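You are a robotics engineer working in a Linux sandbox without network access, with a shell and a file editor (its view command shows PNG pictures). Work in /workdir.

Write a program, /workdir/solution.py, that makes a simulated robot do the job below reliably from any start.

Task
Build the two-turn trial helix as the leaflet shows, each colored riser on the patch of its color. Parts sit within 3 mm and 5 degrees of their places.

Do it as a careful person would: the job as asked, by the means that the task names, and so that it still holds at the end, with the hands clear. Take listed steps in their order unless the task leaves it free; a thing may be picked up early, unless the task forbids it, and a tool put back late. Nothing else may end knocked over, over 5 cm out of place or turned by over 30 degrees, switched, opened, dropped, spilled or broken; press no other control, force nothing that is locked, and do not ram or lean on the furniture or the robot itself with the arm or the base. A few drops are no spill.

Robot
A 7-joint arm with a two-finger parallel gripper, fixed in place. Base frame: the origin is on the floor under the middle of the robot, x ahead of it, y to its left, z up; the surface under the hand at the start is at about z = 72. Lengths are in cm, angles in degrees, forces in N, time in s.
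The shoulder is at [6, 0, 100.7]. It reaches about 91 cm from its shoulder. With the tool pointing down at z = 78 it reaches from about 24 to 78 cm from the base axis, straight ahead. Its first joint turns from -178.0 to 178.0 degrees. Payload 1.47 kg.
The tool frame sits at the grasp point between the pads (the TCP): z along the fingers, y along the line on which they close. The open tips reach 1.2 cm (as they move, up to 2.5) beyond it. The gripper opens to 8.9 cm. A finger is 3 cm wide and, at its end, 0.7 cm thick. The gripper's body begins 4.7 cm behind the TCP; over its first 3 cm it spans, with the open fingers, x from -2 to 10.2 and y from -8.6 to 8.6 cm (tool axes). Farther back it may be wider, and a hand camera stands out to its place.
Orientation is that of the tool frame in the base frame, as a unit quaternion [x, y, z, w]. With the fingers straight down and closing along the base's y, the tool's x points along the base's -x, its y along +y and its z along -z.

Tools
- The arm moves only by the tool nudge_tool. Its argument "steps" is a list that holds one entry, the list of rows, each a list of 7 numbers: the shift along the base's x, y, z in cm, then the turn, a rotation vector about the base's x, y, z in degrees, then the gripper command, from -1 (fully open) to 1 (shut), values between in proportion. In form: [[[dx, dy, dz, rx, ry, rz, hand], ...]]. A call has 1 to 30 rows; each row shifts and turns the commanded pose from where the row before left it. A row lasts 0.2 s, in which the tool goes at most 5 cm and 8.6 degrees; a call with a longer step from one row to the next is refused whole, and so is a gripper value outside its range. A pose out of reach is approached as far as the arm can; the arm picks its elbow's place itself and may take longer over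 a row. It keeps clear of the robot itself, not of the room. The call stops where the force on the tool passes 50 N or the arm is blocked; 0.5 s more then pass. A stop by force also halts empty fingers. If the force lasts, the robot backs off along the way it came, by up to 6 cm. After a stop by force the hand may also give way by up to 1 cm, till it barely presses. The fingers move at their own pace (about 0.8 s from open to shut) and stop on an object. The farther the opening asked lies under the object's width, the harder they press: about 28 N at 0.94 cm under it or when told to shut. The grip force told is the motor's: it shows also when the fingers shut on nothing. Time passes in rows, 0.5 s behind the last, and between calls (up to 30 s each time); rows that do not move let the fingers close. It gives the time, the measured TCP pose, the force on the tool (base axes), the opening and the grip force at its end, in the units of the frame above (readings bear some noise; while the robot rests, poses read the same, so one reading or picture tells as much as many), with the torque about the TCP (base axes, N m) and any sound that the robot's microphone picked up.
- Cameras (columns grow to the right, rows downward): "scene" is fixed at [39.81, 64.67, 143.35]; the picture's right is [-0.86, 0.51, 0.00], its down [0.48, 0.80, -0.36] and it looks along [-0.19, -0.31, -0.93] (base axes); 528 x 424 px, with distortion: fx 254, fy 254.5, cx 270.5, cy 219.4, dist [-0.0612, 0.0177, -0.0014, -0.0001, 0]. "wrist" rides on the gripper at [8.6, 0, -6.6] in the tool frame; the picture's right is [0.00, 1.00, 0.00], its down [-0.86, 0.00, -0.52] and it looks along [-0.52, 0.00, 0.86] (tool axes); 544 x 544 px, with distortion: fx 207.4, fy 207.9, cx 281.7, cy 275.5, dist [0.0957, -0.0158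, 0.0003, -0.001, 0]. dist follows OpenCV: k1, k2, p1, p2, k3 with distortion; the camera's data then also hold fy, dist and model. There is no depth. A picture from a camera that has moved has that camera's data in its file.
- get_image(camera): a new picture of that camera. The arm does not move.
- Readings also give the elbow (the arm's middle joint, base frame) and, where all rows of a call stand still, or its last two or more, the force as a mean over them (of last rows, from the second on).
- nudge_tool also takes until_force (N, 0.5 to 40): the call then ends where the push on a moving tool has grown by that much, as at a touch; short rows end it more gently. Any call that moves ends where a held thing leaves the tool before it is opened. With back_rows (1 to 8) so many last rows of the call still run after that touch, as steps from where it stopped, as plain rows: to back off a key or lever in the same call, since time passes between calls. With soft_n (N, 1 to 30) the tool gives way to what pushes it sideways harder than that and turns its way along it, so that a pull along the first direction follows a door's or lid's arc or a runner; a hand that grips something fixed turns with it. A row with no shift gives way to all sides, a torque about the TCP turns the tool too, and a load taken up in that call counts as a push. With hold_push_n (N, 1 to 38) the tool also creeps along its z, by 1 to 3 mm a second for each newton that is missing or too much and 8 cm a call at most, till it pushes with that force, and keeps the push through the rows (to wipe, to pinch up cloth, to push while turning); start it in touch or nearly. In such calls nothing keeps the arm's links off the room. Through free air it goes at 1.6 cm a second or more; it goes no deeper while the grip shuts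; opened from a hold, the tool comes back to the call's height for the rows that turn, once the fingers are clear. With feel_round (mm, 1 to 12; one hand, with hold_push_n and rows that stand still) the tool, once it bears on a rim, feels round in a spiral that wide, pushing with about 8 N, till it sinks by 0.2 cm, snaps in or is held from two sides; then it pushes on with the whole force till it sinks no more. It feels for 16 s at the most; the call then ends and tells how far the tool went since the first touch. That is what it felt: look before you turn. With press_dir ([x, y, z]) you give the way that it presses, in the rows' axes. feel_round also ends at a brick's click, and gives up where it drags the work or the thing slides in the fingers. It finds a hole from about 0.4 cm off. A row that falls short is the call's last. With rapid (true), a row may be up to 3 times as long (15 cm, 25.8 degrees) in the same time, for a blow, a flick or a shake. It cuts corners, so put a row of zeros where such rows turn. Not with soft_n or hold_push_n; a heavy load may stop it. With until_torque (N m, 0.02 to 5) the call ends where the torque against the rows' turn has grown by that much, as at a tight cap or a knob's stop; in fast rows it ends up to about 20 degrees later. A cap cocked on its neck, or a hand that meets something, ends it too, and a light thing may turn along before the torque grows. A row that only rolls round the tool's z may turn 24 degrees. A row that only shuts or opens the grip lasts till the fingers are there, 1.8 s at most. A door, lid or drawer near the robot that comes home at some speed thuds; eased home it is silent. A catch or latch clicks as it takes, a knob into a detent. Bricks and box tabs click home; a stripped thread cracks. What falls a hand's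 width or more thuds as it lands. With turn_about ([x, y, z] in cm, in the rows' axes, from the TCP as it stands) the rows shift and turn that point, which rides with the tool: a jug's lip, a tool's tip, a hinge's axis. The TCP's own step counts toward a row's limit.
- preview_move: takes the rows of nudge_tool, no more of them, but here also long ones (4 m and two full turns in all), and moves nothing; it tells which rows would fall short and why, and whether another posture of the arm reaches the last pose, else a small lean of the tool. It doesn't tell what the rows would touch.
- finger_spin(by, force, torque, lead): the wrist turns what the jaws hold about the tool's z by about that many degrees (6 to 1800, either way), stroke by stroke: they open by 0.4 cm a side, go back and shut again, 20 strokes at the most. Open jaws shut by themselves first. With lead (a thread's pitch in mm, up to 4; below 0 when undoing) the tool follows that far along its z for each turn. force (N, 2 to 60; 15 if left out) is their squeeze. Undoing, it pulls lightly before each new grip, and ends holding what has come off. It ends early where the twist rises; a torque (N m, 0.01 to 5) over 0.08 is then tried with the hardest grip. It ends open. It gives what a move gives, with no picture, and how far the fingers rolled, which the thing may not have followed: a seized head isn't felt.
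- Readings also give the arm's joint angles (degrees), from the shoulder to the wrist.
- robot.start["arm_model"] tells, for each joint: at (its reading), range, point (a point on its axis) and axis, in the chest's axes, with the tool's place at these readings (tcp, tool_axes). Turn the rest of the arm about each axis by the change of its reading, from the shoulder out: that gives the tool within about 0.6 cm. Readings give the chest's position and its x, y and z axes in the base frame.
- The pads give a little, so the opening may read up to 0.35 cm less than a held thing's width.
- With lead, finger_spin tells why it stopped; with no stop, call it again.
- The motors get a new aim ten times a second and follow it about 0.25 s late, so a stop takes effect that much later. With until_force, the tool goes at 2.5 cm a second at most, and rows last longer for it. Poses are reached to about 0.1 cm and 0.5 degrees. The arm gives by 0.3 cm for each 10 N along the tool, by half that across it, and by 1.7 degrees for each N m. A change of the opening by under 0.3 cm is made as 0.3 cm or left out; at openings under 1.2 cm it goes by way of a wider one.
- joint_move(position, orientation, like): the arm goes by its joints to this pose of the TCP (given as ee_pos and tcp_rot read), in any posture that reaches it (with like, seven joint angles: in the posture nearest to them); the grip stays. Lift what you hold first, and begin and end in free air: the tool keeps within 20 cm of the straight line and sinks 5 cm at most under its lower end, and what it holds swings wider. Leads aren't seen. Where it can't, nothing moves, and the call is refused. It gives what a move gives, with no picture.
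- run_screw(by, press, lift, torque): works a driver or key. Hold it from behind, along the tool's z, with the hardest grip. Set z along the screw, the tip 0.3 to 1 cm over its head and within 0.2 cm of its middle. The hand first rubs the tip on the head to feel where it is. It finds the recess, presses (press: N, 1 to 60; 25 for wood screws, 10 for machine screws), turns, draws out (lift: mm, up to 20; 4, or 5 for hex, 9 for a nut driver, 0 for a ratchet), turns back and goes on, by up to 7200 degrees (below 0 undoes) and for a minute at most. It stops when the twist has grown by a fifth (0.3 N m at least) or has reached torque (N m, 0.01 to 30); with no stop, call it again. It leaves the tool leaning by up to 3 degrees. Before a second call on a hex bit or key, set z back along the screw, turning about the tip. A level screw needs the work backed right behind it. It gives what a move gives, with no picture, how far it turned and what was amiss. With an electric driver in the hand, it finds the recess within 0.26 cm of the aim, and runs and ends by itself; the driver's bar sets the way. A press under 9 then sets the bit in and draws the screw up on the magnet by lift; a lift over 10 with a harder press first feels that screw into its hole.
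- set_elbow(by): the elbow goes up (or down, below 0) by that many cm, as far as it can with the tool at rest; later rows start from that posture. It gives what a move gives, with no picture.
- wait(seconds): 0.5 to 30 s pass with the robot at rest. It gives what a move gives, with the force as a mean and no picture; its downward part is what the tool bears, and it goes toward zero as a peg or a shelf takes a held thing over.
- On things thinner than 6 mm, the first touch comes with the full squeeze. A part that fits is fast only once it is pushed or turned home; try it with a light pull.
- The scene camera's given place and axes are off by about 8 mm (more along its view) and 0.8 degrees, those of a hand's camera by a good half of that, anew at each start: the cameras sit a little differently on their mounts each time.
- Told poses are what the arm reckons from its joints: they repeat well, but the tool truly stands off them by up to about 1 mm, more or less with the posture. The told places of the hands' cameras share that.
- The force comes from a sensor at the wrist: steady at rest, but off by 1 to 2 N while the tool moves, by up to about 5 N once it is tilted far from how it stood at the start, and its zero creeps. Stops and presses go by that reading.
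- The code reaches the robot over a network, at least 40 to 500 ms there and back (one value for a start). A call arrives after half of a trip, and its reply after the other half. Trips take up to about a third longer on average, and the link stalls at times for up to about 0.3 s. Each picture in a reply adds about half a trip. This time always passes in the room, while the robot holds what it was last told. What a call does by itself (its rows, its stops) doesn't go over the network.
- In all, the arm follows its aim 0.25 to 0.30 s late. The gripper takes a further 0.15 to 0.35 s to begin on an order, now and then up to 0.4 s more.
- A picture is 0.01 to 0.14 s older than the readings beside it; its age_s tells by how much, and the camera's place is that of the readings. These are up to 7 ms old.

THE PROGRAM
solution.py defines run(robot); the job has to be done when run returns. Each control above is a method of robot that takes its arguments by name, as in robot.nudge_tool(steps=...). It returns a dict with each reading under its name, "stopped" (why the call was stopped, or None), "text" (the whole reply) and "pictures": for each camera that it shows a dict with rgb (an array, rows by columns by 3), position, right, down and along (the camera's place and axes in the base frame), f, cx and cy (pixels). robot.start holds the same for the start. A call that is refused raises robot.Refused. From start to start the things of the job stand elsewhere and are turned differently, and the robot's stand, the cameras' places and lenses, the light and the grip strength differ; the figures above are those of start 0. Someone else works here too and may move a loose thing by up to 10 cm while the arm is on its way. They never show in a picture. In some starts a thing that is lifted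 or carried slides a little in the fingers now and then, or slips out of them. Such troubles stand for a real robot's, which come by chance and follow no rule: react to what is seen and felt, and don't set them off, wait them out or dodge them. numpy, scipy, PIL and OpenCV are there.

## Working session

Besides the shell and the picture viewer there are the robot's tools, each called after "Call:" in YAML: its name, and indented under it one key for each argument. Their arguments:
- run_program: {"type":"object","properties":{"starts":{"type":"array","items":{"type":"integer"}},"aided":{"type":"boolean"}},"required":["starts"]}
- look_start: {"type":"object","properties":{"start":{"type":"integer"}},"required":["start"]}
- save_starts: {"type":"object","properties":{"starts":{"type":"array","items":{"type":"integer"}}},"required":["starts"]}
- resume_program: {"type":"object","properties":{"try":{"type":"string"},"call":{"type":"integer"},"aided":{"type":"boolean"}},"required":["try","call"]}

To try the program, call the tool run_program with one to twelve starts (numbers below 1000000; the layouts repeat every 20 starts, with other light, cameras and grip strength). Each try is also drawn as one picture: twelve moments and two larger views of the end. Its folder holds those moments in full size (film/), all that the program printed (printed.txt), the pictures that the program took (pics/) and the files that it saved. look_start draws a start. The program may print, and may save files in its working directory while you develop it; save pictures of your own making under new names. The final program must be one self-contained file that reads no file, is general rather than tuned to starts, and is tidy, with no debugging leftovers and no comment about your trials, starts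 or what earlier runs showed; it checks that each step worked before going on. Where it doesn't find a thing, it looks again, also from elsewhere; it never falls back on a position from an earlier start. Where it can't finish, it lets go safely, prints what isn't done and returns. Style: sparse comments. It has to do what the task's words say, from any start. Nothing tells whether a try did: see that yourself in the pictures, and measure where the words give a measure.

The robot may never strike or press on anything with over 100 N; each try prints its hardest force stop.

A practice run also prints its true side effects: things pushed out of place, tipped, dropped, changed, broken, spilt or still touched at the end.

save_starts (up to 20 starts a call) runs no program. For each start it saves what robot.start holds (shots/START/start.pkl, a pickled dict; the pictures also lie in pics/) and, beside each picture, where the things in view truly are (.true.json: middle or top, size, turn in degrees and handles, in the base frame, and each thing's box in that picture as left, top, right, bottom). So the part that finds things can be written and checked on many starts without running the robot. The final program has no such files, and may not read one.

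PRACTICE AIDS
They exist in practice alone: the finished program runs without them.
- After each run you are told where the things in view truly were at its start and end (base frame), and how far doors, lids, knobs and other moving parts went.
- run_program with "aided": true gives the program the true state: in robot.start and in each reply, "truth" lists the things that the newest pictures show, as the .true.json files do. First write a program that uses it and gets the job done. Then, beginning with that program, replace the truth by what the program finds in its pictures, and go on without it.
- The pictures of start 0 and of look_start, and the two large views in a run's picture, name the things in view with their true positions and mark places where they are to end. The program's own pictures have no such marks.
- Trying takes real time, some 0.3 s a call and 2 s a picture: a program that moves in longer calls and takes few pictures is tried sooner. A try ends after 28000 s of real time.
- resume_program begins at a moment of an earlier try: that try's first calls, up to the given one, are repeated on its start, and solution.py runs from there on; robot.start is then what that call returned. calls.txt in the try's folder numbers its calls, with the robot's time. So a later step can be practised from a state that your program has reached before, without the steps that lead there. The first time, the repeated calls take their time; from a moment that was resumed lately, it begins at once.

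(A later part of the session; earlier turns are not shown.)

```bash
cd /workdir && cat src/a_geometry.py src/b_vision.py
```

```text
"""Builds the two-turn trial helix.

Every part is found and followed by fitting its edges to the wrist camera's pictures, also while it is
in the fingers. Lengths are in cm, angles in degrees, poses are 4 x 4 matrices in the base frame.
"""
import contextlib
import functools
import itertools

import cv2
import numpy as np
from scipy.ndimage import gaussian_filter1d
from scipy.optimize import linear_sum_assignment
from scipy.spatial.transform import Rotation

TABLE_Z = 72.0
BOARD_THICKNESS = 0.9
RADIUS = 12.0
RISE = 1.1
ARCH_HEIGHT = 4.4
RISER_HEIGHTS = {"red": 1.4, "yellow": 2.5, "green": 3.6, "blue": 4.7}
LONG_PIN, SHORT_PIN = 1.4, 0.8
FULL_OPENING = 8.87

# Colours as log(red / green), log(blue / green) and the spread of each.
CHROMA = {
    "red": (1.02, -0.18, 0.22, 0.2), "yellow": (0.22, -1.3, 0.2, 0.4), "green": (-0.5, -0.5, 0.2, 0.2),
    "blue": (-0.3, 0.43, 0.2, 0.2), "orange": (0.7, -0.7, 0.2, 0.27), "wood": (0.2, -0.37, 0.13, 0.15),
    "white": (0.07, -0.1, 0.12, 0.12), "black": (0.04, -0.06, 0.14, 0.16),
    "brass": (0.23, -0.55, 0.15, 0.2),
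}


# ---------------------------------------------------------------- poses and solids

def pose(x=0.0, y=0.0, z=0.0, yaw=0.0, pitch=0.0, roll=0.0):
    T = np.eye(4)
    T[:3, :3] = Rotation.from_euler("xyz", [roll, pitch, yaw], degrees=True).as_matrix()
    T[:3, 3] = x, y, z
    return T


def twist(v):
    T = np.eye(4)
    T[:3, :3] = cv2.Rodrigues(np.radians(v[3:6]))[0]
    T[:3, 3] = v[:3]
    return T


def inv(T):
    return np.linalg.inv(T)


def carry(T, points):
    return np.asarray(points, float) @ T[:3, :3].T + T[:3, 3]


def raised(T, dz):
    return pose(z=dz) @ T


def heading(T):
    return np.degrees(np.arctan2(T[..., 1, 0], T[..., 0, 0]))


def levelled(T):
    return pose(*T[:3, 3], yaw=heading(T))


def lean(T):
    return np.degrees(np.arccos(np.clip(T[..., 2, 2], -1, 1)))


def turn_between(A, B):
    return Rotation.from_matrix(B[:3, :3] @ A[:3, :3].T).as_rotvec(degrees=True)


def gap(A, B):
    return np.linalg.norm(A[:3, 3] - B[:3, 3])


def close(A, B, distance, angle):
    return gap(A, B) < distance and np.linalg.norm(turn_between(A, B)) < angle


def wrap(angle):
    return (angle + 180.0) % 360.0 - 180.0


def unit(v):
    return v / np.maximum(np.linalg.norm(v, axis=-1, keepdims=True), 1e-9)


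DOWN = pose(pitch=180)


class Solids:
    """A set of oriented boxes."""

    def __init__(self, frames=(), halves=()):
        self.frames = np.reshape(frames, (-1, 4, 4))
        self.halves = np.reshape(halves, (-1, 3))

    @staticmethod
    def box(xs, ys, zs):
        low, high = np.sort([xs, ys, zs]).T
        return Solids(pose(*(low + high) / 2), (high - low) / 2)

    @staticmethod
    def join(sets):
        sets = [Solids(), *sets]
        return Solids(np.concatenate([s.frames for s in sets]), np.concatenate([s.halves for s in sets]))

    def moved(self, T):
        return Solids(T @ self.frames, self.halves)

    def grown(self, margin):
        return Solids(self.frames, self.halves + margin)

    def only(self, chosen):
        return Solids(self.frames[chosen], self.halves[chosen])

    def near(self, point, distance):
        away = np.linalg.norm(self.frames[:, :3, 3] - point, axis=1) - np.linalg.norm(self.halves, axis=1)
        return self.only(away < distance)

    def extents(self):
        return (np.abs(self.frames[:, :3, :3]) * self.halves[:, None]).sum(2)

    def local(self, points):
        return (points[None] - self.frames[:, None, :3, 3]) @ self.frames[:, :3, :3]

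    def corners(self):
        signs = np.array(list(itertools.product((-1, 1), repeat=3)))
        offsets = (self.halves[:, None] * signs) @ self.frames[:, :3, :3].transpose(0, 2, 1)
        return (self.frames[:, None, :3, 3] + offsets).reshape(-1, 3)

    def skin(self, spacing):
        points = []
        for T, half in zip(self.frames, self.halves):
            axes = [np.linspace(-h, h, int(2 * h / spacing) + 2) for h in half]
            grid = np.stack(np.meshgrid(*axes), -1).reshape(-1, 3)
            points.append(carry(T, grid[(np.abs(grid) > half - 1e-6).any(1)]))
        return np.concatenate(points)

    def faces(self, spacing):
        """Points on the outer faces, and their normals."""
        points, normals = [], []
        for T, half, axis, side in ((T, half, axis, side) for T, half in zip(self.frames, self.halves)
                                    for axis in range(3) for side in (-1, 1)):
            counts = np.round(2 * half / spacing).astype(int)
            axes = [(2 * np.arange(n) + 1 - n) * h / max(n, 1) for h, n in zip(half, counts)]
            axes[axis] = [side * (half[axis] + 0.05)]
            points.append(carry(T, np.stack(np.meshgrid(*axes), -1).reshape(-1, 3)))
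            normals.append(np.tile(side * T[:3, axis], (len(points[-1]), 1)))
        points, normals = np.concatenate(points), np.concatenate(normals)
        outer = self.distances(points) > 0.02
        return points[outer], normals[outer]

    def distances(self, points):
        return (np.abs(self.local(points)) - self.halves[:, None]).max(2).min(0, initial=np.inf)

    def clearance(self, points):
        return self.distances(points).min()

    def hide(self, eye, points):
        if not len(self.frames) or not len(points):
            return np.zeros(len(points), bool)
        middle = points.mean(0)
        line, spread = middle - eye, np.linalg.norm(points - middle, axis=1).max()
        offsets = self.frames[:, :3, 3] - eye
        aside = offsets - np.clip(offsets @ line / (line @ line), 0, 1)[:, None] * line
        boxes = self.only(np.linalg.norm(aside, axis=1) < spread + np.linalg.norm(self.halves, axis=1))
        start = boxes.local(eye[None])
        step = boxes.local(points) - start + 1e-9
        a, b = (-boxes.halves[:, None] - start) / step, (boxes.halves[:, None] - start) / step
        enter, leave = np.minimum(a, b).max(2), np.maximum(a, b).min(2)
        return ((enter < leave) & (enter < 1) & (leave > 0)).any(0)


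def tip_reach(opening):
    """How far the fingertips stand beyond the TCP."""
    return np.interp(opening, [0, 2.2, 3.6, 4.5, 5.3, 6.7, 8.87], [2.44, 2.51, 2.44, 2.35, 2.24, 1.93, 1.21])


def hand_solids(opening):
    tip, pad = tip_reach(opening), opening / 2
    sections = [(1.5, 0.72, 0, 0.7), (1.5, 1.5, 0.7, 4.0), (1.7, 2.6, 4.0, 5.2), (1.9, 4.2, 5.2, 9.0)]
    boxes = [Solids.box((-wide, wide), (side * pad, side * (pad + thick)), (tip - top, tip - foot))
             for wide, thick, foot, top in sections for side in (-1, 1)]
    return Solids.join(boxes + [Solids.box((-3.3, 3.3), (-5.0, 5.0), (-9.0, -5.2))])


CAMERA_SOLIDS = Solids.join([Solids.box((6.0, 10.6), (-2.5, 2.5), (-9.0, -4.7)),
                             Solids.box((-9.0, -3.3), (-3.0, 3.0), (-12.0, -8.0))])


# ---------------------------------------------------------------- the parts' shapes

UP, UNDER = (0, 0, 1), (0, 0, -1)
PLAIN, BRIGHT_LEFT, WOOD_LEFT = range(3)


def line(a, b, face=UP, other=None, kind=PLAIN, spacing=0.4):
    """Edge samples as rows of point, tangent, two face normals and the edge's kind."""
    a, b = np.array(a, float), np.array(b, float)
    length = np.linalg.norm(b - a)
    along = np.linspace(0.25, length - 0.25, max(2, int(length / spacing)))
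    return np.array([[*(a + unit(b - a) * s), *unit(b - a), *face, *(other or face), kind] for s in along])


def ring(centre, bright_inside=False, count=12, face=UP):
    """The rim of a hole or a screw head."""
    turn = face[2] if bright_inside else -face[2]
    angles = np.arange(count) * 2 * np.pi / count
    return np.array([[*(np.array(centre) + [0.34 * c, 0.34 * s, 0]), -s * turn, c * turn, 0, *face, *face,
                      BRIGHT_LEFT] for c, s in zip(np.cos(angles), np.sin(angles))])


def box_edges(x, y, height, spacing=0.4):
    edges = []
    for s in (-1, 1):
        for z, face in ((height, UP), (0, UNDER)):
            edges.append(line((-x, s * y, z), (x, s * y, z), face, (0, s, 0), spacing=spacing))
            edges.append(line((s * x, -y, z), (s * x, y, z), face, (s, 0, 0), spacing=spacing))
        for t in (-1, 1):
            edges.append(line((s * x, t * y, 0), (s * x, t * y, height), (s, 0, 0), (0, t, 0), spacing=spacing))
    return np.concatenate(edges)


def moved_edges(T, edges):
    turned = [edges[:, i:i + 3] @ T[:3, :3].T for i in (3, 6, 9)]
    return np.hstack([carry(T, edges[:, :3]), *turned, edges[:, 12:]])


def rectangle_print(x, y, centre=np.eye(4)):
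    """What a rectangle looks like from above: 1 on it, -1 around it."""
    def weights(points):
        outside = (np.abs(carry(inv(centre), points)[..., :2]) - (x, y)).max(-1)
        return (outside < 0) * 1.0 - ((outside > 0.15) & (outside < 1.0))
    return weights


class Shape:
    """A part's model. Its origin lies under its middle; `top` is the height of its upper face there."""

    def __init__(self, name, edges, solids, top, prints, holes=(), pin=LONG_PIN, symmetric=True):
        self.name, self.solids, self.top, self.prints = name, solids, top, prints
        self.edges = np.concatenate([edges, *[ring(hole, face=UNDER) for hole in holes]])
        self.holes, self.pin = np.array(holes, float), pin
        self.turns = [np.eye(4), pose(yaw=180)] if symmetric else [np.eye(4)]
        self.skin, self.faces = solids.skin(0.7), solids.faces(0.7)
        self.size = np.linalg.norm(self.skin[:, :2], axis=1).max()
        self.centre = pose(*(edges[:, :3].min(0) + edges[:, :3].max(0)) / 2)


def pin_solids(height):
    places = [(0, -1, LONG_PIN), (0, 1, LONG_PIN), (-3, 0, SHORT_PIN), (3, 0, SHORT_PIN)]
    return [Solids.box((x - 0.3, x + 0.3), (y - 0.3, y + 0.3), (height, height + h)) for x, y, h in places]


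def riser_shape(colour):
    h = RISER_HEIGHTS[colour]
    solids = Solids.join([Solids.box((-3.65, 3.65), (-2, 2), (0, h))] + pin_solids(h))
    return Shape(colour + " riser", box_edges(3.65, 2, h), solids, h, [(colour, rectangle_print(3.65, 2))],
                 [(-3, 0, 0), (3, 0, 0)], SHORT_PIN)


def arch_shape():
    h, under, leg = ARCH_HEIGHT, ARCH_HEIGHT - 0.6, 2.35
    outer = box_edges(3.65, 2, h)
    edges = [outer[(outer[:, 2] > 0.1) | (np.abs(outer[:, 0]) > leg + 0.2)]]
    for s, t in itertools.product((-1, 1), repeat=2):
        edges.append(line((0, t * 2, under), (s * leg, t * 2, under), (0, t, 0), UNDER))
        edges.append(line((s * leg, t * 2, 0), (s * leg, t * 2, under), (0, t, 0), (-s, 0, 0)))
        edges.append(line((s * leg, 0, 0), (s * leg, t * 2, 0), (-s, 0, 0), UNDER))
    boxes = [Solids.box((s * leg, s * 3.65), (-2, 2), (0, h)) for s in (-1, 1)]
    solids = Solids.join(boxes + [Solids.box((-3.65, 3.65), (-2, 2), (under, h))] + pin_solids(h))
    return Shape("arch riser", np.concatenate(edges), solids, h, [("white", rectangle_print(3.65, 2))],
                 [(-3, 0, 0), (3, 0, 0)], SHORT_PIN)


def block_shape(name, colour, marks, *prints):
    x, y, h = 1.9, 0.9, 1.6
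    edges = np.concatenate([box_edges(x, y, h, 0.25), ring((0, 0, h)), *marks(y, h)])
    return Shape(name, edges, Solids.box((-x, x), (-y, y), (0, h)), h, [(colour, rectangle_print(x, y)), *prints],
                 [(0, 0, 0)])


def screw_heads(y, h):
    return [ring((s * 1.15, 0, h + 0.22), True) for s in (-1, 1)]


def screw_print(points):
    x, y = np.abs(points[..., 0]), np.abs(points[..., 1])
    off = np.hypot(x - 1.15, y)
    return (off < 0.4) * 1.0 - ((off > 0.6) & (x < 1.7) & (y < 0.8))


def stripes(y, h):
    corners = [(-y, 0), (-y, h), (y, h), (y, 0)]
    faces = [(0, -1, 0), UP, (0, 1, 0)]
    edges = []
    for x, way in ((-1.46, -1), (-0.84, 1), (0.84, -1), (1.46, 1)):
        for face, a, b in zip(faces, corners, corners[1:]):
            edges.append(line(*[(x, *a), (x, *b)][::way], face, kind=BRIGHT_LEFT, spacing=0.3))
    return edges


def stripe_print(points):
    x, y = np.abs(points[..., 0]), np.abs(points[..., 1])
    return (y < 0.9) * ((np.abs(x - 1.15) < 0.32) * 1.0 - (x < 0.6))


def on_arc(radius, angle, below=0.0):
    """A point of an arc's deck; the angle counts from its middle toward its high end."""
    a = np.radians(angle)
    return np.array([radius * np.cos(a) - RADIUS, radius * np.sin(a), 1.55 + RISE * angle / 90 - below])


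def arc_shape():
    hole_radius, hole_angle, end = np.hypot(RADIUS, 1), 45 - np.degrees(np.arctan2(1, RADIUS)), 44.75
    edges = []
    for radius, way in ((10.16, 1), (11.54, -1), (12.46, 1), (13.84, -1)):
        for angle in np.linspace(-43, 43, 30):
            if abs(radius - RADIUS) > 1 or abs(abs(angle) - hole_angle) > 2.5:
                tangent = unit(on_arc(radius, angle + way) - on_arc(radius, angle - way))
                edges.append([[*on_arc(radius, angle), *tangent, *UP, *UP, WOOD_LEFT]])
    boxes = []
    for s in (-1, 1):
        edges.append(ring(on_arc(hole_radius, s * hole_angle), count=20))
        edges.append(line(on_arc(10, s * end), on_arc(14, s * end), spacing=0.3))
        foot = pose(*on_arc(RADIUS, s * 39.5)[:2], RISE * (s > 0), yaw=s * 39.5)
        boxes.append(Solids.box((-2, 2), (-1.1, 1.1), (0, 0.6)).moved(foot))
        sole = [(*on_arc(r, s * a)[:2], foot[2, 3]) for r, a in ((10, 34), (14, 34), (14, end), (10, end), (10, 34))]
        edges += [line(a, b, UNDER) for a, b in itertools.pairwise(sole)]
    for radius, angle in itertools.product((10, 14), np.linspace(-32, 32, 24)):
        tangent = unit(on_arc(radius, angle + 1) - on_arc(radius, angle - 1))
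        edges.append([[*on_arc(radius, angle, 0.5), *tangent, *UNDER, *UNDER, PLAIN]])
    for angle in np.arange(-40, 41, 10):
        deck = pose(*on_arc(RADIUS, angle), yaw=angle, roll=3.3)
        boxes.append(Solids.box((-2, 2), (-1.1, 1.1), (-0.5, 0)).moved(deck))

    def weights(points):
        across = np.abs(np.hypot(points[..., 0] + RADIUS, points[..., 1]) - RADIUS)
        inside = np.abs(np.arctan2(points[..., 1], points[..., 0] + RADIUS)) < np.radians(end)
        return inside * ((across < 0.46) * 1.0 - ((across > 0.6) & (across < 1.75)))

    holes = [(*on_arc(hole_radius, s * hole_angle)[:2], RISE * (s > 0)) for s in (-1, 1)]
    return Shape("roadbed arc", np.concatenate(edges), Solids.join(boxes), 1.55, [("wood", weights)], holes,
                 symmetric=False)


def station(quarter, z=0.0):
    """A place on the helix in the board's frame, counted in quarter turns from the red patch."""
    return pose(yaw=90 * quarter) @ pose(RADIUS, 0, z)


def board_shape():
    def outline(x, y):
        return [line(a, b, spacing=0.6) for a, b in itertools.pairwise([(x, y, 0), (-x, y, 0), (-x, -y, 0),
                                                                         (x, -y, 0), (x, y, 0)])]

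    edges = [moved_edges(station(k), side) for k in range(4) for side in outline(4.09, 2.39)]
    edges += [moved_edges(pose(yaw=45), side[::2]) for side in outline(14.44, 14.44)]
    boxes = [Solids.box((-14.5, 14.5), (-14.5, 14.5), (-BOARD_THICKNESS, 0)).moved(pose(yaw=45))]
    boxes += [Solids.box((x - 0.3, x + 0.3), (-0.3, 0.3), (0, SHORT_PIN)).moved(station(k))
< truncated lines 368-510 >
...      return pixels + offset[:, None] * normal, normal, offset, contrast[best]


def sharp(contrast):
    return np.clip((contrast - 0.012) / 0.04, 0, 1)


def scan(profiles, slopes, spread):
    """Tries many small moves at once and gives the one that puts most edge samples on edges."""
    contrast = np.concatenate([slope[:, 1:-1] / light for _, _, slope, light in profiles]).astype(np.float32)
    rows = np.random.default_rng(0).permutation(len(contrast))[:260]
    appeal, slopes = (contrast / (contrast + 0.06))[rows], slopes[rows]
    rng, moves, last = np.random.default_rng(0), np.zeros((1, len(spread))), appeal.shape[1] - 1
    for scatter, blur in ((1.1, 3.5), (0.4, 2.5), (0.18, 1.8), (0.08, 1.2)):
        moves = np.vstack([moves, moves[np.arange(1200) % len(moves)] + rng.normal(size=(1200, len(spread))) * spread * scatter])
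        columns = np.clip(2 * moves @ slopes.T + last / 2 + 0.5, 0, last).astype(int)
        worth = gaussian_filter1d(appeal, blur)[np.arange(len(rows)), columns].mean(1)
        moves = moves[np.argsort(0.002 * ((moves / spread) ** 2).sum(1) - worth)[:40]]
    return moves[0]


def fit(edges, views, place, spread, blockers, span, reaches=()):
    """Finds the x for which the edges, posed by place(x, view), lie on the pictures' edges.

    It searches `span` pixels wide. Gives x, the share of the visible edge samples that the pictures
    bear out, and their number.
    """
    spread = np.array(spread, float)
    x = np.zeros(len(spread))

    def sighted():
        chosen = [(v, edges[v.visible(moved_edges(place(x, v), edges), blockers(place(x, v), v))]) for v in views]
        return [(v, e) for v, e in chosen if len(e)]

    def across(method, reach):
        return [method(v, moved_edges(place(x, v), e), reach) for v, e in seen]

    def linearised(marks):
        def residuals(at):
            return np.concatenate([((v.project(carry(place(at, v), e[:, :3])) - m[0]) * m[1]).sum(1)
                                   for (v, e), m in zip(seen, marks)])

        start = residuals(x)
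        return start, np.stack([(residuals(x + step) - start) / 0.01 for step in np.eye(len(x)) * 0.01], 1)

    seen = sighted()
    if seen and span:
        profiles = across(View.profile, span)
        x = scan(profiles, linearised(profiles)[1], spread)
        seen = sighted()
    if not seen:
        return x, 0.0, 0
    for reach in (*reaches, 4, 3, 2, 1.5):
        matches = across(View.match, reach)
        start, slopes = linearised(matches)
        trust, step = sharp(np.concatenate([m[3] for m in matches])), np.zeros(len(x))
        for scale in (0.6, 0.35, 0.2, 0.2):
            weights = trust / (1 + ((start + slopes @ step) / (scale * reach)) ** 2) ** 2
            step = -np.linalg.solve((slopes.T * weights) @ slopes + np.diag(spread ** -2),
                                    (slopes.T * weights) @ start + x / spread ** 2)
        x = x + step
    support = np.concatenate([sharp(m[3]) * np.exp(-(m[2] / 0.7) ** 2) for m in across(View.match, 2)])
    return x, support.mean(), len(support)


class Sighting:
    def __init__(self, at, score, count):
        self.at, self.score, self.count = at, score, count


def track(shape, guess, views, others, spread, span=0, pivot=None):
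    """Fits a part near the guess; the spread counts along and about the pivot's axes."""
    pivot = guess if pivot is None else pivot
    rest = inv(pivot) @ guess

    def place(x, view=None):
        return pivot @ twist(x) @ rest

    def blockers(T, view):
        return Solids.join([others, shape.solids.grown(-0.03).moved(T)])

    x, score, count = fit(shape.edges, views, place, spread, blockers, span)
    return Sighting(place(x), score, count)


def propose(shape, views, frame, extent):
    """Likely upright poses of a part that stands at the frame's height, from its colours seen from above."""
    cell = 0.7 if shape is BOARD else 0.3
    xs, ys = (np.arange(-half - shape.size, half + shape.size, cell) for half in extent)
    plane = carry(raised(frame, shape.top), np.stack([*np.meshgrid(xs, ys), np.zeros((len(ys), len(xs)))], -1))
    sums = np.zeros((len(shape.prints), *plane.shape[:2]), np.float32)
    total = np.full(plane.shape[:2], 0.01, np.float32)
    for view in views:
        pixels = view.project(plane).astype(np.float32)
        steep = unit(view.camera[:3, 3] - plane)[..., 2] ** 4
        likes = np.array([cv2.remap(view.colour(name), pixels, None, cv2.INTER_LINEAR, borderValue=float("nan"))
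                          for name, _ in shape.prints])
        weight = steep * np.isfinite(likes[0])
        sums += np.nan_to_num(likes) * weight
        total += weight
    half = int((shape.size + 0.9) / cell)
    ticks = np.arange(-half, half + 1) * cell
    patch = np.stack([*np.meshgrid(ticks, ticks), np.zeros((len(ticks), len(ticks)))], -1)
    best, best_yaw = np.full(total.shape, -np.inf), np.zeros(total.shape)
    for yaw in np.arange(0, 360 / len(shape.turns), 4 if shape.size > 5 else 10):
        response = 0
        for like, (_, weights) in zip(sums / total, shape.prints):
            w = weights(carry(pose(yaw=-yaw), patch))
            kernel = (w > 0) / (w > 0).sum() - (w < 0) / (w < 0).sum()
            response = response + cv2.filter2D(like, -1, kernel.astype(np.float32)) / len(shape.prints)
        best_yaw[response > best] = yaw
        best = np.maximum(best, response)
    best[(np.abs(ys)[:, None] > extent[1]) | (np.abs(xs) > extent[0])] = -np.inf
    while best.max() > 0.1:
        row, column = np.unravel_index(best.argmax(), best.shape)
        yield frame @ pose(xs[column], ys[row], yaw=best_yaw[row, column])
        best[np.hypot(xs - xs[column], (ys - ys[row])[:, None]) < min(shape.size, 3.0)] = -np.inf


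def best_views(views, point, count):
    around = point + np.array([(0, 0, 0), (2, 0, 0), (-2, 0, 0), (0, 2, 0), (0, -2, 0)])

    def worth(view):
        line = view.camera[:3, 3] - point
        return view.shows(around, Solids()).mean() ** 2 * line[2] / (line @ line)

    return [view for view in sorted(views, key=worth, reverse=True)[:count] if worth(view) > 0]


def slide_to_holes(at, views, others, span):
    """An arc fits its own circle anywhere; its two holes tell where on the circle it lies."""
    rings = np.concatenate([ring((x, y, z + ARC.top - RISE / 2)) for x, y, z in ARC.holes])
    slides = [at @ pose(*on_arc(RADIUS, a, ARC.top), yaw=a) for a in np.arange(-span, span + 0.1, 0.4)]
    edges = np.concatenate([moved_edges(T, rings) for T in slides])
    support = 0
    for view in views:
        _, _, offset, contrast = view.match(edges, 3)
        seen = view.shows(edges[:, :3], others)
        support = support + seen * np.minimum(contrast, 0.15) * np.exp(-(offset / 1.8) ** 2)
    return slides[np.reshape(support, (len(slides), -1)).sum(1).argmax()]


def tint(shape, at, views, others):
    """How well the faces that the light falls on show the part's colour, from 0 to 1."""
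    points, normals = carry(at, shape.faces[0]), shape.faces[1] @ at[:3, :3].T
    points, colour, likes = points[normals[:, 2] > 0.55], shape.prints[0][0], []
    for view in views:
        shown = view.shows(points, Solids.join([others, shape.solids.moved(at)]))
        columns, rows = view.project(points[shown]).round().astype(int).T
        likes.extend(view.colour(colour)[rows, columns])
    likes = np.array(likes)[np.isfinite(likes)]
    return min(1.0, likes.mean() / {"white": 0.6, "wood": 0.15}.get(colour, 0.25)) if len(likes) > 3 else 1.0


def best(*sightings):
    return max(sightings, key=lambda s: s.score)


def settle(shape, guess, views, others):
    """The best fit near a rough guess."""
    def attempt(start, spread, span):
        found = track(shape, start, views, others, spread, span, start @ middle)
        found.score *= tint(shape, found.at, views, others)
        return found

    middle = pose(z=shape.top)
    wide = (0.5, 0.5, 0.3, 1.5, 2, 3) if shape is ARC else (0.5, 0.5, 0.3, 4, 4, 6)
    near = attempt(guess, np.multiply(wide, 0.2), 6)
    if near.score > 0.8:
        return near
    found = best(near, attempt(guess, wide, 24))
    if shape is ARC:
        return best(found, attempt(slide_to_holes(found.at, views, others, 36), np.multiply(wide, 0.5), 10))
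    for yaw, roll in itertools.product((0, -25, 25), (0, -18, 18)):
        if found.score < 0.7 and (yaw or roll):
            found = best(found, attempt(guess @ middle @ pose(yaw=yaw, roll=roll) @ inv(middle), wide, 24))
    return best(found, attempt(found.at, wide, 10))


def track_in_hand(shape, guess, view):
    """Fits a held part, which can slide between the pads and turn about their common axis."""
    def attempt(start):
        return track(shape, start, [view], Solids(), (0.4, 0.1, 0.3, 1.0, 4, 2 if shape is ARC else 1.0), 30, view.tool)

    steady = track(shape, guess, [view], Solids(), (0.025, 0.1, 0.025, 1.0, 0.5, 1.0), 0, view.tool)
    found = attempt(guess)
    if shape is ARC:
        found = best(found, attempt(slide_to_holes(found.at, [view], Solids(), 12)))
    for x, z, pitch in itertools.product((0, -0.9, 0.9), (0, 0.6), (0, -12, 12)):
        if max(found.score, steady.score) < 0.7:
            found = best(found, attempt(view.tool @ pose(x, 0, z, pitch=pitch) @ inv(view.tool) @ guess))
    return steady if steady.score > found.score - (0.08 if shape.size < 3 else 0.0) else found


# ---------------------------------------------------------------- finding a part that has tumbled

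def spread_out(points, count):
    """Indices of points that lie far apart."""
    chosen, distances = [0], np.full(len(points), np.inf)
    while len(chosen) < min(count, len(points)):
        distances = np.minimum(distances, np.linalg.norm(points - points[chosen[-1]], axis=1))
        chosen.append(int(distances.argmax()))
    return np.array(chosen)


def sphere(count):
    """Evenly spread directions, from straight up to straight down."""
    z, angle = 1 - (2 * np.arange(count) + 1) / count, 2.39996 * np.arange(count)
    return np.c_[np.sqrt(1 - z * z) * np.cos(angle), np.sqrt(1 - z * z) * np.sin(angle), z]


DIRECTIONS = sphere(72)[:36]


def evidence(shape, views, known, corner, counts, cell):
    """For each voxel: how much the views show an edge along each direction there, and the part's colour."""
    maps = [np.dstack([view.ridges(), np.minimum(view.colour(shape.prints[0][0]), 1)]) for view in views]
    xs, ys = np.meshgrid(np.arange(counts[0]) * cell, np.arange(counts[1]) * cell, indexing="ij")
    fields = np.zeros((len(DIRECTIONS) + 1, counts[2], *xs.shape), np.int16)
    for level in range(counts[2]):
        points = carry(corner, np.stack([xs, ys, np.full(xs.shape, level * cell)], -1))
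        tensor, colours = 0, []
        for view, image in zip(views, maps):
            found = cv2.remap(image, view.project(points).astype(np.float32), None, cv2.INTER_LINEAR,
                              borderValue=(0, 0, float("nan")))
            ray = unit(points - view.camera[:3, 3])
            right = unit(np.cross(view.camera[:3, 1], ray))
            u, w = ((axis @ corner[:3, :3] @ DIRECTIONS.T).astype(np.float32) for axis in (right, np.cross(ray, right)))
            tensor = tensor + found[..., :1] * (u * u - w * w) + found[..., 1:2] * 2 * u * w
            colours.append(np.nan_to_num(found[..., 2], nan=0.3))
        layer = np.dstack([tensor / len(views), np.sort(colours, axis=0)[1:-2].mean(0) - 0.3])
        slab = known.only(np.abs(known.frames[:, 2, 3] - points[0, 0, 2]) < known.extents()[:, 2] + 0.4)
        room = slab.distances(points.reshape(-1, 3)).reshape(*xs.shape, 1)
        layer = np.where(room < -0.35, -0.5, np.where(room < 0.2, np.minimum(layer, 0.1), layer))
        fields[:, level] = np.moveaxis(layer, 2, 0) * 200
    return fields


def sweep(shape, views, known, frame, extent):
    """Tries a part in all attitudes and places over the frame's plane; gives the likeliest poses."""
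    cell, step = (0.3, 22) if shape.size < 3 else (0.4, 13 if shape.size < 5 else 10)
    margin = int((shape.size + 1.5) / cell)
    nx, ny, nz = (np.array([2 * extent, 2 * extent, 13]) / cell).astype(int)
    corner = frame @ pose(*(np.array([-extent, -extent, 0]) - margin * cell))
    fields = evidence(shape, views, known, corner, np.array([nx, ny, nz]) + 2 * margin, cell)
    edges = moved_edges(inv(shape.centre), shape.edges)
    faces, normals = carry(inv(shape.centre), shape.faces[0]), shape.faces[1]
    results = []
    for up in sphere(int(41253 / step ** 2)):
        if (len(shape.turns) > 1 and up[1] < -0.1) or (shape is ARC and (abs(up[1]) > 0.7 or abs(up[2]) < 0.4)):
            continue
        tilt = Rotation.align_vectors([UP], [up])[0].as_matrix()
        shown = edges[np.maximum(edges[:, 6:9] @ up, edges[:, 9:12] @ up) > 0.2]
        shown = shown[~shape.solids.moved(inv(shape.centre)).hide(100 * up, shown[:, :3] + 0.15 * up)]
        shown, lit = shown[spread_out(shown[:, :3], 56)], faces[normals @ up > 0.55]
        points = np.vstack([shown[:, :3], lit[spread_out(lit, 8 if shape is ARC else 20)]])
        for yaw in np.arange(0, 360, step):
            T = pose(yaw=yaw)
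            T[:3, :3] = T[:3, :3] @ tilt
            channels = np.full(len(points), len(DIRECTIONS))
            channels[:len(shown)] = np.abs(shown[:, 3:6] @ T[:3, :3].T @ DIRECTIONS.T).argmax(1)
            total = np.zeros((nz, nx, ny), np.int16)
            for channel, (i, j, k) in zip(channels, np.round(carry(T, points) / cell).astype(int) + margin):
                total += fields[channel, k:k + nz, i:i + nx, j:j + ny]
            k, i, j = np.unravel_index(total.argmax(), total.shape)
            results.append((total[k, i, j], corner @ pose(*(np.array([i, j, k]) + margin) * cell) @ T))
    poses = []
    for _, T in sorted(results, key=lambda result: -result[0]):
        if len(poses) < 24 and not any(close(T @ turn, other, 1.0, 1.5 * step) for other in poses for turn in shape.turns):
            poses.append(T)
    return [T @ inv(shape.centre) for T in poses]


def best_attitude(shape, guesses, views, others):
    """The best fit from several rough guesses, also with the part turned over."""
    def attempt(start, span):
        found = track(shape, start, views, others, (0.3, 0.3, 0.3, 5, 5, 5), span, start @ shape.centre)
        found.score *= tint(shape, found.at, views, others)
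        return found

    def weight(found):
        return (found.score - 0.4) * found.count

    found = max((attempt(guess, 10) for guess in guesses), key=weight)
    if shape is ARC:
        turned = [pose(*on_arc(RADIUS, a)[:2], RISE * a / 90, a) for a in range(-12, 13, 3)]
    else:
        rolls = (0, 90, 180, 270) if shape.size < 3 or shape.top > 3 else (0, 180)
        turned = [shape.centre @ pose(roll=roll) @ inv(shape.centre) for roll in rolls]
    return max(found, *(attempt(found.at @ T, 8) for T in turned), key=weight)
```

```bash
cd /workdir && sed -n 362,400p src/a_geometry.py; sed -n 1,115p src/b_vision.py
```

```text
                                                                         (x, -y, 0), (x, y, 0)])]

    edges = [moved_edges(station(k), side) for k in range(4) for side in outline(4.09, 2.39)]
    edges += [moved_edges(pose(yaw=45), side[::2]) for side in outline(14.44, 14.44)]
    boxes = [Solids.box((-14.5, 14.5), (-14.5, 14.5), (-BOARD_THICKNESS, 0)).moved(pose(yaw=45))]
    boxes += [Solids.box((x - 0.3, x + 0.3), (-0.3, 0.3), (0, SHORT_PIN)).moved(station(k))
              for k in range(4) for x in (-3, 3)]
    prints = [(colour, rectangle_print(4.1, 2.4, station(k))) for k, colour in enumerate(RISER_HEIGHTS)]
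    return Shape("baseboard", np.concatenate(edges), Solids.join(boxes), 0.0, prints, symmetric=False)


BOARD, ARC, ARCH = board_shape(), arc_shape(), arch_shape()
RISERS = [riser_shape(colour) for colour in RISER_HEIGHTS]
FEEDER = block_shape("feeder terminal", "black", screw_heads, ("brass", screw_print))
BUMPER = block_shape("track bumper", "orange", stripes, ("white", stripe_print))

RACK_PITCH = 6.12
RACK_SLOT = Solids.join([Solids.box((-14.2, 2.3), (-12.2, 12.2), (-2, -0.6)),
                         *[Solids.box((-5.4, 2.2), ys, (-2, top))
                           for ys, top in (((-10, -6), 0), ((-3.65, -2.95), 0.85), ((6, 10), RISE))]])


def leaflet_steps():
    """The parts in the leaflet's order, each with its place in the board's frame."""
    def level(n):
        return RISER_HEIGHTS["red"] + RISE * n

    def arcs(*numbers):
        return [(ARC, station(n + 0.5, level(n))) for n in numbers]

    def arches(*numbers):
        return [(ARCH, station(n, level(n) - ARCH_HEIGHT)) for n in numbers]

    return [*[(riser, station(n)) for n, riser in enumerate(RISERS)], *arcs(0, 1, 2),
            (FEEDER, station(0, level(0)) @ pose(y=-1)), *arches(4), *arcs(3), *arches(5, 6, 7), *arcs(4, 5, 6),
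            *arches(8), *arcs(7), (BUMPER, station(8, level(8)) @ pose(y=1))]


STEPS = leaflet_steps()


# ---------------------------------------------------------------- seeing

def camera_pose(picture):
    T = np.eye(4)
    axes = np.array([picture["right"], picture["down"], picture["along"]], float).T
    T[:3, :3] = Rotation.from_matrix(axes).as_matrix()
    T[:3, 3] = picture["position"]
    return T


class View:
    """A picture with its camera's pose and, for the wrist camera, the hand that stands in it."""

    def __init__(self, picture, camera, tool=None, opening=FULL_OPENING):
        self.rgb = np.asarray(picture["rgb"], np.float32)
        self.camera, self.tool, self.opening = camera, tool, opening
        self.focal = np.array([picture["f"], picture.get("fy", picture["f"])])
        self.centre = np.array([picture["cx"], picture["cy"]])
        self.dist = picture.get("dist", np.zeros(5))
        self.hand = Solids() if tool is None else hand_solids(opening).moved(tool)
        self.colours = {}

    def project(self, points):
        local = (points - self.camera[:3, 3]) @ self.camera[:3, :3]
        depth = np.maximum(local[..., 2], 1e-3)
        x, y = local[..., 0] / depth, local[..., 1] / depth
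        r = x * x + y * y
        k1, k2, p1, p2, k3 = self.dist
        radial = np.where(r < 2.8, 1 + r * (k1 + r * (k2 + r * k3)), 10.0)
        bent = np.stack([x * radial + 2 * p1 * x * y + p2 * (r + 2 * x * x),
                         y * radial + p1 * (r + 2 * y * y) + 2 * p2 * x * y], -1)
        return np.clip(bent * self.focal + self.centre, -1e4, 1e4)

    def inside(self, pixels, border=5):
        return ((pixels > border) & (pixels < np.array(self.rgb.shape[1::-1]) - 1 - border)).all(-1)

    def shows(self, points, blockers):
        seen = self.inside(self.project(points))
        seen[seen] = ~Solids.join([blockers, self.hand.grown(0.1)]).hide(self.camera[:3, 3], points[seen])
        return seen

    def hand_outlines(self):
        clouds = [self.project(Solids(T, half).skin(1.0)) for T, half in zip(self.hand.frames, self.hand.halves)]
        clouds = [pixels[self.inside(pixels, -150)].astype(np.int32) for pixels in clouds]
        return [cv2.convexHull(pixels) for pixels in clouds if len(pixels)]

    def colour(self, name):
        """How much each pixel looks like that colour, from 0 to 1."""
        if name not in self.colours:
            soft = cv2.GaussianBlur(self.rgb, (0, 0), 0.7) + 10
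            a, b, spread_a, spread_b = CHROMA[name]
            like = np.exp(-0.5 * ((np.log(soft[..., 0] / soft[..., 1]) - a) / spread_a) ** 2
                          - 0.5 * ((np.log(soft[..., 2] / soft[..., 1]) - b) / spread_b) ** 2)
            light = soft.mean(2) / np.percentile(soft[::4, ::4].mean(2), 85)
            if name in ("white", "wood"):
                like *= np.minimum(light, 1.3) ** 2
            if name == "black":
                like *= np.clip((0.62 - light) / 0.2, 0, 1)
            for outline in self.hand_outlines:
                cv2.fillConvexPoly(like, outline, float("nan"))
            self.colours[name] = like
        return self.colours[name]

    def ridges(self):
        """The picture's edges, blurred, as the cosine and sine of twice their direction."""
        soft = cv2.GaussianBlur(self.rgb, (0, 0), 0.8)
        gx, gy = (cv2.Sobel(soft, -1, *order) / (8 * soft.mean(2, keepdims=True) + 320) for order in ((1, 0), (0, 1)))
        doubled = np.dstack([(gy * gy - gx * gx).mean(2), (-2 * gx * gy).mean(2)])
        doubled /= np.linalg.norm(doubled, axis=2, keepdims=True) + 0.02 ** 2
        for outline in self.hand_outlines:
            cv2.fillConvexPoly(doubled, outline, (0, 0))
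        return 2 * cv2.GaussianBlur(doubled, (0, 0), 2.2) - 1.4 * cv2.GaussianBlur(doubled, (0, 0), 7)

    def visible(self, edges, blockers):
        to_eye = unit(self.camera[:3, 3] - edges[:, :3])
        facing = np.stack([(edges[:, 6:9] * to_eye).sum(1), (edges[:, 9:12] * to_eye).sum(1)])
        grazing = ((facing > 0) & (facing < 0.1)).any(0)
        seen = (facing.max(0) > 0.15) & ~grazing & (np.abs((edges[:, 3:6] * to_eye).sum(1)) < 0.96)
        seen[seen] = self.shows(edges[seen, :3] + 0.12 * to_eye[seen], blockers)
        return seen

    def profile(self, edges, reach):
        """Looks across each edge sample in half pixels: its pixel, its normal and the contrast on the way."""
        pixels = self.project(edges[:, :3])
        along = unit(self.project(edges[:, :3] + 0.01 * edges[:, 3:6]) - pixels)
        normal = np.c_[along[:, 1], -along[:, 0]]
        steps = np.arange(-reach - 1, reach + 1.01, 0.5)
        colours = 0
        for side in (-1, 0, 1):
            at = ((pixels + side * along)[:, None] + steps[:, None] * normal[:, None]).astype(np.float32)
            colours = colours + cv2.remap(self.rgb, at, None, cv2.INTER_CUBIC, borderMode=cv2.BORDER_REPLICATE) / 3
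        change = colours[:, 2:] - colours[:, :-2]
        signed = np.where((edges[:, 12:] == WOOD_LEFT) & (reach > 3), change[..., 0] - change[..., 2], change.mean(2))
        slope = np.where(edges[:, 12:] == PLAIN, np.sqrt((change ** 2).mean(2)), np.maximum(signed, 0))
        return pixels, normal, slope, colours[:, 2:-2].mean(2) + 40

    def match(self, edges, reach):
        """The picture's edge nearest to each edge sample: pixel, normal, offset and contrast."""
        pixels, normal, slope, light = self.profile(edges, reach)
        steps = np.arange(-reach, reach + 0.01, 0.5)
        before, here, after = slope[:, :-2], slope[:, 1:-1], slope[:, 2:]
        contrast = here / light * ((here >= before) & (here > after))
        appeal = contrast / (contrast + 0.05) * np.exp(-0.7 * (steps / reach) ** 2)
        best = np.arange(len(edges)), appeal.argmax(1)
        bend = np.minimum(before[best] - 2 * here[best] + after[best], -1e-6)
        offset = steps[best[1]] + 0.25 * np.clip((before[best] - after[best]) / bend, -1, 1)
        return pixels + offset[:, None] * normal, normal, offset, contrast[best]


def sharp(contrast):
    return np.clip((contrast - 0.012) / 0.04, 0, 1)
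```

```bash
cd /workdir && cat src/c_arm.py src/d_holds.py
```

```text
# ---------------------------------------------------------------- the arm

SHOULDER = np.array([6.0, 0.0, 100.7])
LONGEST_STRETCH, LEAST_DISTANCE = 63.6, 21.0
CAMERA_MOUNT = pose(8.65, 0, -6.645, yaw=90, roll=-31.15)


class Setback(Exception):
    """A step didn't go as meant and has to be tried again."""


def to_wrist(tool):
    return tool[..., :3, 3] - 24.7 * tool[..., :3, 2] - SHOULDER


def stretch(tool):
    """The distance from the shoulder to the wrist joint that a tool pose needs."""
    line, axis = to_wrist(tool), tool[..., :3, 2]
    return np.hypot(np.linalg.norm(np.cross(line, axis), axis=-1) - 7.6, (line * axis).sum(-1))


def azimuth(tool):
    line = to_wrist(tool)
    return np.degrees(np.arctan2(line[..., 1], line[..., 0]))


def wrist_roll(tool):
    return wrap(azimuth(tool) - heading(tool @ DOWN) - 180)


def distance_out(tool):
    return np.linalg.norm(to_wrist(tool)[..., :2], axis=-1)


def within_reach(tool, least=LEAST_DISTANCE):
    outward = unit(to_wrist(tool) * (1, 1, 0))
    tool = pose(*outward * max(0.0, least - distance_out(tool))) @ tool
    while stretch(tool) > LONGEST_STRETCH + 0.3 and distance_out(tool) > least:
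        tool = pose(*-0.2 * outward) @ tool
    return tool


def blend(A, B, share):
    T = twist([0, 0, 0, *turn_between(A, B) * share]) @ A
    T[:3, 3] = A[:3, 3] + share * (B[:3, 3] - A[:3, 3])
    return T


def eased(distance, angle):
    """The shares of a move that its rows reach, with a soft start and end."""
    shares = np.linspace(0, 1, int(max(distance / 3.0, angle / 5.5)) + 3)[1:]
    return shares * shares * (3 - 2 * shares)


def straight(A, B):
    return [blend(A, B, s) for s in eased(gap(A, B), np.linalg.norm(turn_between(A, B)))]


class Arm:
    """Moves the tool. `at` is its pose as the last picture told it, with the moves since then added."""

    def __init__(self, robot):
        self.robot, self.asked, self.gripped = robot, FULL_OPENING, None
        self.bias, self.mount_error = np.eye(4), np.eye(4)
        self.note(robot.start)
        mount = inv(self.at) @ camera_pose(robot.start["pictures"]["wrist"])
        self.mount = CAMERA_MOUNT if close(mount, CAMERA_MOUNT, 0.25, 0.6) else mount

    def note(self, reply):
        self.reading = pose(*reply["ee_pos"])
        self.reading[:3, :3] = Rotation.from_quat(reply["tcp_rot"]).as_matrix()
        self.at = self.bias @ self.reading
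        self.opening, self.joints = reply["grip_width"], reply["joint angles"]
        if self.gripped and self.opening < self.gripped - 0.6:
            self.gripped = None
            raise Setback("the part has slipped out of the fingers")

    def view_of(self, picture):
        told = camera_pose(picture)
        self.at = told @ inv(self.mount)
        self.bias = pose(*(self.at - self.reading)[:3, 3])
        return View(picture, told @ self.mount_error, self.at, self.opening)

    def look(self):
        return self.view_of(self.robot.get_image(camera="wrist")["pictures"]["wrist"])

    def follow(self, poses, **options):
        """Runs through the poses with the present grip; False if the robot stopped or fell short."""
        hand, rows = float(np.clip(1 - 2 * self.asked / FULL_OPENING, -1, 1)), []
        for A, B in itertools.pairwise([self.at, *poses]):
            turn = turn_between(A, B)
            pieces = int(max(gap(A, B) / 4.9, np.linalg.norm(turn) / 8.5)) + 1
            rows += [[*map(float, np.r_[B[:3, 3] - A[:3, 3], turn] / pieces), hand]] * pieces
        for first in range(0, len(rows), 30):
            reply = self.robot.nudge_tool(steps=[rows[first:first + 30]], **options)
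            self.note(reply)
            if reply["stopped"] or "out of reach" in reply["text"]:
                return False
        if close(self.at, poses[-1], 0.4, 1.5) and "feel_round" not in options:
            self.at = poses[-1]
        return True

    def glide(self, poses):
        if not self.follow(poses) and not close(self.at, poses[-1], 0.4, 1.5):
            raise Setback("the arm did not get to its aim")

    def move(self, target):
        if not close(self.at, target, 0.01, 0.05):
            self.glide(straight(self.at, target))

    def straighten(self):
        """Brings the elbow back over the arm's line; it drifts sideways as the tool travels."""
        if abs(self.joints[2]) > 15:
            bend = self.joints[3]
            stoop = 86 - np.degrees(np.arctan2(to_wrist(self.at)[2], distance_out(self.at))) - bend / 2
            like = [azimuth(self.at), stoop, 0, bend, 0, 180 - stoop - bend, self.roll()]
            with contextlib.suppress(self.robot.Refused):
                self.note(self.robot.joint_move(
                    position=self.reading[:3, 3].tolist(), like=np.array(like, float).tolist(),
                    orientation=Rotation.from_matrix(self.reading[:3, :3]).as_quat().tolist()))

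    def roll(self):
        return self.joints[6] + wrap(wrist_roll(self.at) - self.joints[6])

    def feel(self, target, step, force):
        """Goes toward the target in short rows; False if it met something first."""
        count = int(gap(self.at, target) / step) + 1
        return self.follow([blend(self.at, target, (i + 1) / count) for i in range(count)], until_force=force)

    def feel_round(self):
        self.follow([self.at] * 3, hold_push_n=8, feel_round=4, press_dir=[0, 0, -1])

    def grip(self, opening):
        self.asked, self.gripped = opening, None
        self.follow([self.at] * 2)

    def swing(self, target):
        """Legs of poses from here to the target that turn the wrist the way its range allows."""
        rolls = [r for r in wrist_roll(target) + np.array([-360, 0, 360]) if abs(r) < 184]
        sweep = wrap(azimuth(target) - azimuth(self.at))
        turn = sweep + self.roll() - min(rolls, key=lambda r: abs(r - self.roll()))
        unturned = twist([0, 0, 0, 0, 0, -turn]) @ target
        unturned[:3, 3] = target[:3, 3]
        tilt = np.linalg.norm(turn_between(self.at, unturned))

        def on_way(share):
            T = blend(self.at, unturned, share)
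            T[:3, :3] = pose(yaw=turn * share)[:3, :3] @ T[:3, :3]
            return T

        count = int(abs(sweep) / 40) + 1
        shares = eased(gap(self.at, target) / count, np.hypot(turn, tilt) / count)
        return [[on_way((leg + share) / count) for share in shares] for leg in range(count)]

    def travel(self, target, obstacles, load=Solids()):
        """Goes to the target over everything on the way; the load is given in the tool's frame."""
        body = Solids.join([hand_solids(self.opening), CAMERA_SOLIDS, load]).corners()
        legs = self.swing(target)
        height = max(self.at[2, 3], target[2, 3])
        centres, extents = obstacles.frames[:, :3, 3], obstacles.extents()
        for T in itertools.chain([self.at], *legs):
            points = carry(T, body)
            over = (np.abs(points[:, None, :2] - centres[:, :2]) < extents[:, :2] + 3.5).all(2)
            depths = centres[:, 2] + extents[:, 2] - points[:, None, 2]
            height = max(height, T[2, 3] + depths[over].max(initial=-50) + 2)
        least = min(30.0, distance_out(self.at), distance_out(target))

        def lifted(T):
            return within_reach(raised(T, height - T[2, 3]), least)

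        self.move(lifted(self.at))
        for leg in legs:
            self.straighten()
            self.glide([lifted(T) for T in leg])
        self.straighten()
        self.move(target)


# ---------------------------------------------------------------- ways to hold a part

PLAYS = [(0, 1.1), (0.2, 0.56)]


class Hold:
    """A pose of the tool in a part's frame, with the width between the pads."""

    def __init__(self, cost, tool, width):
        self.cost, self.tool, self.width = cost, tool, width


@functools.cache
def holds(shape):
    """Holds at several spots, depths and slants; the plainer ones cost less."""
    slants = [0]
    if shape is ARC:
        spots = [(abs(a) / 10, pose(*on_arc(RADIUS - 0.05, a), yaw=a + 90), 4.1) for a in range(-30, 31, 5)]
        depths, slants = [(0, 1.2), (0.4, 0.9), (1.8, 0.6)], [0, -7, 7, -14, 14]
    elif shape in (FEEDER, BUMPER):
        spots = [(abs(y), pose(0, y, shape.top, 90), 3.8) for y in (0, -0.6, 0.6, -0.95, 0.95, -1.25, 1.25)]
        spots += [(abs(x) / 2, pose(x, 0, shape.top), 1.85) for x in (0, -1, 1, -2, 2)]
        depths = [(0, 1.05), (0.4, 0.8), (1.5, 0.55)]
    else:
        spots = [(abs(x) / 2, pose(x, 0, shape.top), 4.0) for x in (0, -1.2, 1.2, -2.4, 2.4)]
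        spots += [(2.5, pose(0, 0, shape.top, 90), 7.3)]
        depths = [(0, 1.8), (0.3, 1.3), (0.6, 0.9)]
    found = []
    for flip, slant, tilt in itertools.product((0, 180), slants, range(-32, 33, 8)):
        turned = pose(z=-0.25, yaw=flip) @ DOWN @ pose(roll=slant) @ pose(pitch=tilt)
        awkward = abs(tilt) / 20 + (tilt / 24) ** 2 + abs(slant) / 5
        for (cost, spot, width), (shallow, depth) in itertools.product(spots, depths):
            beyond = depth - 0.25 + width / 2 * np.sin(np.radians(abs(slant)))
            found.append(Hold(cost + shallow + awkward, spot @ turned @ pose(z=beyond - tip_reach(width)), width))
    return found, np.array([hold.cost for hold in found]), np.array([hold.tool for hold in found])


@functools.cache
def hand_points(width, play):
    hand = hand_solids(width + play).moved(pose(z=tip_reach(width) - tip_reach(width + play)))
    tips = np.arange(len(hand.frames)) < 4
    return hand.only(tips).skin(0.55), Solids.join([hand.only(~tips), CAMERA_SOLIDS]).skin(1.1)


def strain(tools):
    """The cost of tool poses for the arm, infinite out of reach."""
    reach, roll = np.maximum(stretch(tools), stretch(raised(tools, 4))), np.abs(wrist_roll(tools))
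    cost = np.maximum(0, reach - 62) * 0.7 + np.maximum(0, roll - 150) * 0.08 + roll * 0.001
    cost += np.maximum(0, LEAST_DISTANCE + 5 - distance_out(tools)) * 0.2
    return np.where((reach > LONGEST_STRETCH) | (distance_out(tools) < LEAST_DISTANCE), np.inf, cost)


def crowding(tool, width, obstacles):
    """The cost of the room that the opened hand has there, infinite with none, and the opening for it."""
    obstacles, choices = obstacles.near(tool[:3, 3], 13), []
    for cost, play in PLAYS:
        tips, body = (carry(tool, points) for points in hand_points(width, play))
        room = obstacles.near(tips.mean(0), 6).clearance(tips)
        if room > 0.08:
            room = min(room, obstacles.clearance(body) - 0.1)
        choices.append((np.inf if room <= 0.08 else cost + 30 * max(0.0, 0.45 - room) ** 2, width + play))
        if room > 0.4:
            break
    return min(choices)


def hold_costs(shape, at, goal):
    """What each hold costs where the part is and at its goal, for each turn of the part there."""
    _, costs, tools = holds(shape)
    costs = costs + strain(at @ tools) + np.maximum(0, lean(at @ tools @ DOWN) - 10) / 30
    return np.array([costs + strain(goal @ turn @ tools) for turn in shape.turns])


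def choose_hold(shape, at, goal, obstacles):
    """The best hold for taking a part to a goal, as cost, hold and the part's turn there, or None."""
    best = None
    around_part = Solids.join([obstacles, shape.solids.moved(at)])
    costs = hold_costs(shape, at, goal)
    for t, h in zip(*np.unravel_index(np.argsort(costs, axis=None), costs.shape)):
        cost, hold, turn = costs[t, h], holds(shape)[0][h], shape.turns[t]
        if cost >= (best[0] if best else np.inf):
            break
        cost += crowding(at @ hold.tool, hold.width, around_part)[0]
        if cost < np.inf:
            cost += crowding(goal @ turn @ hold.tool, hold.width, obstacles)[0]
        if cost < (best[0] if best else np.inf):
            best = cost, hold, turn
    return best
```

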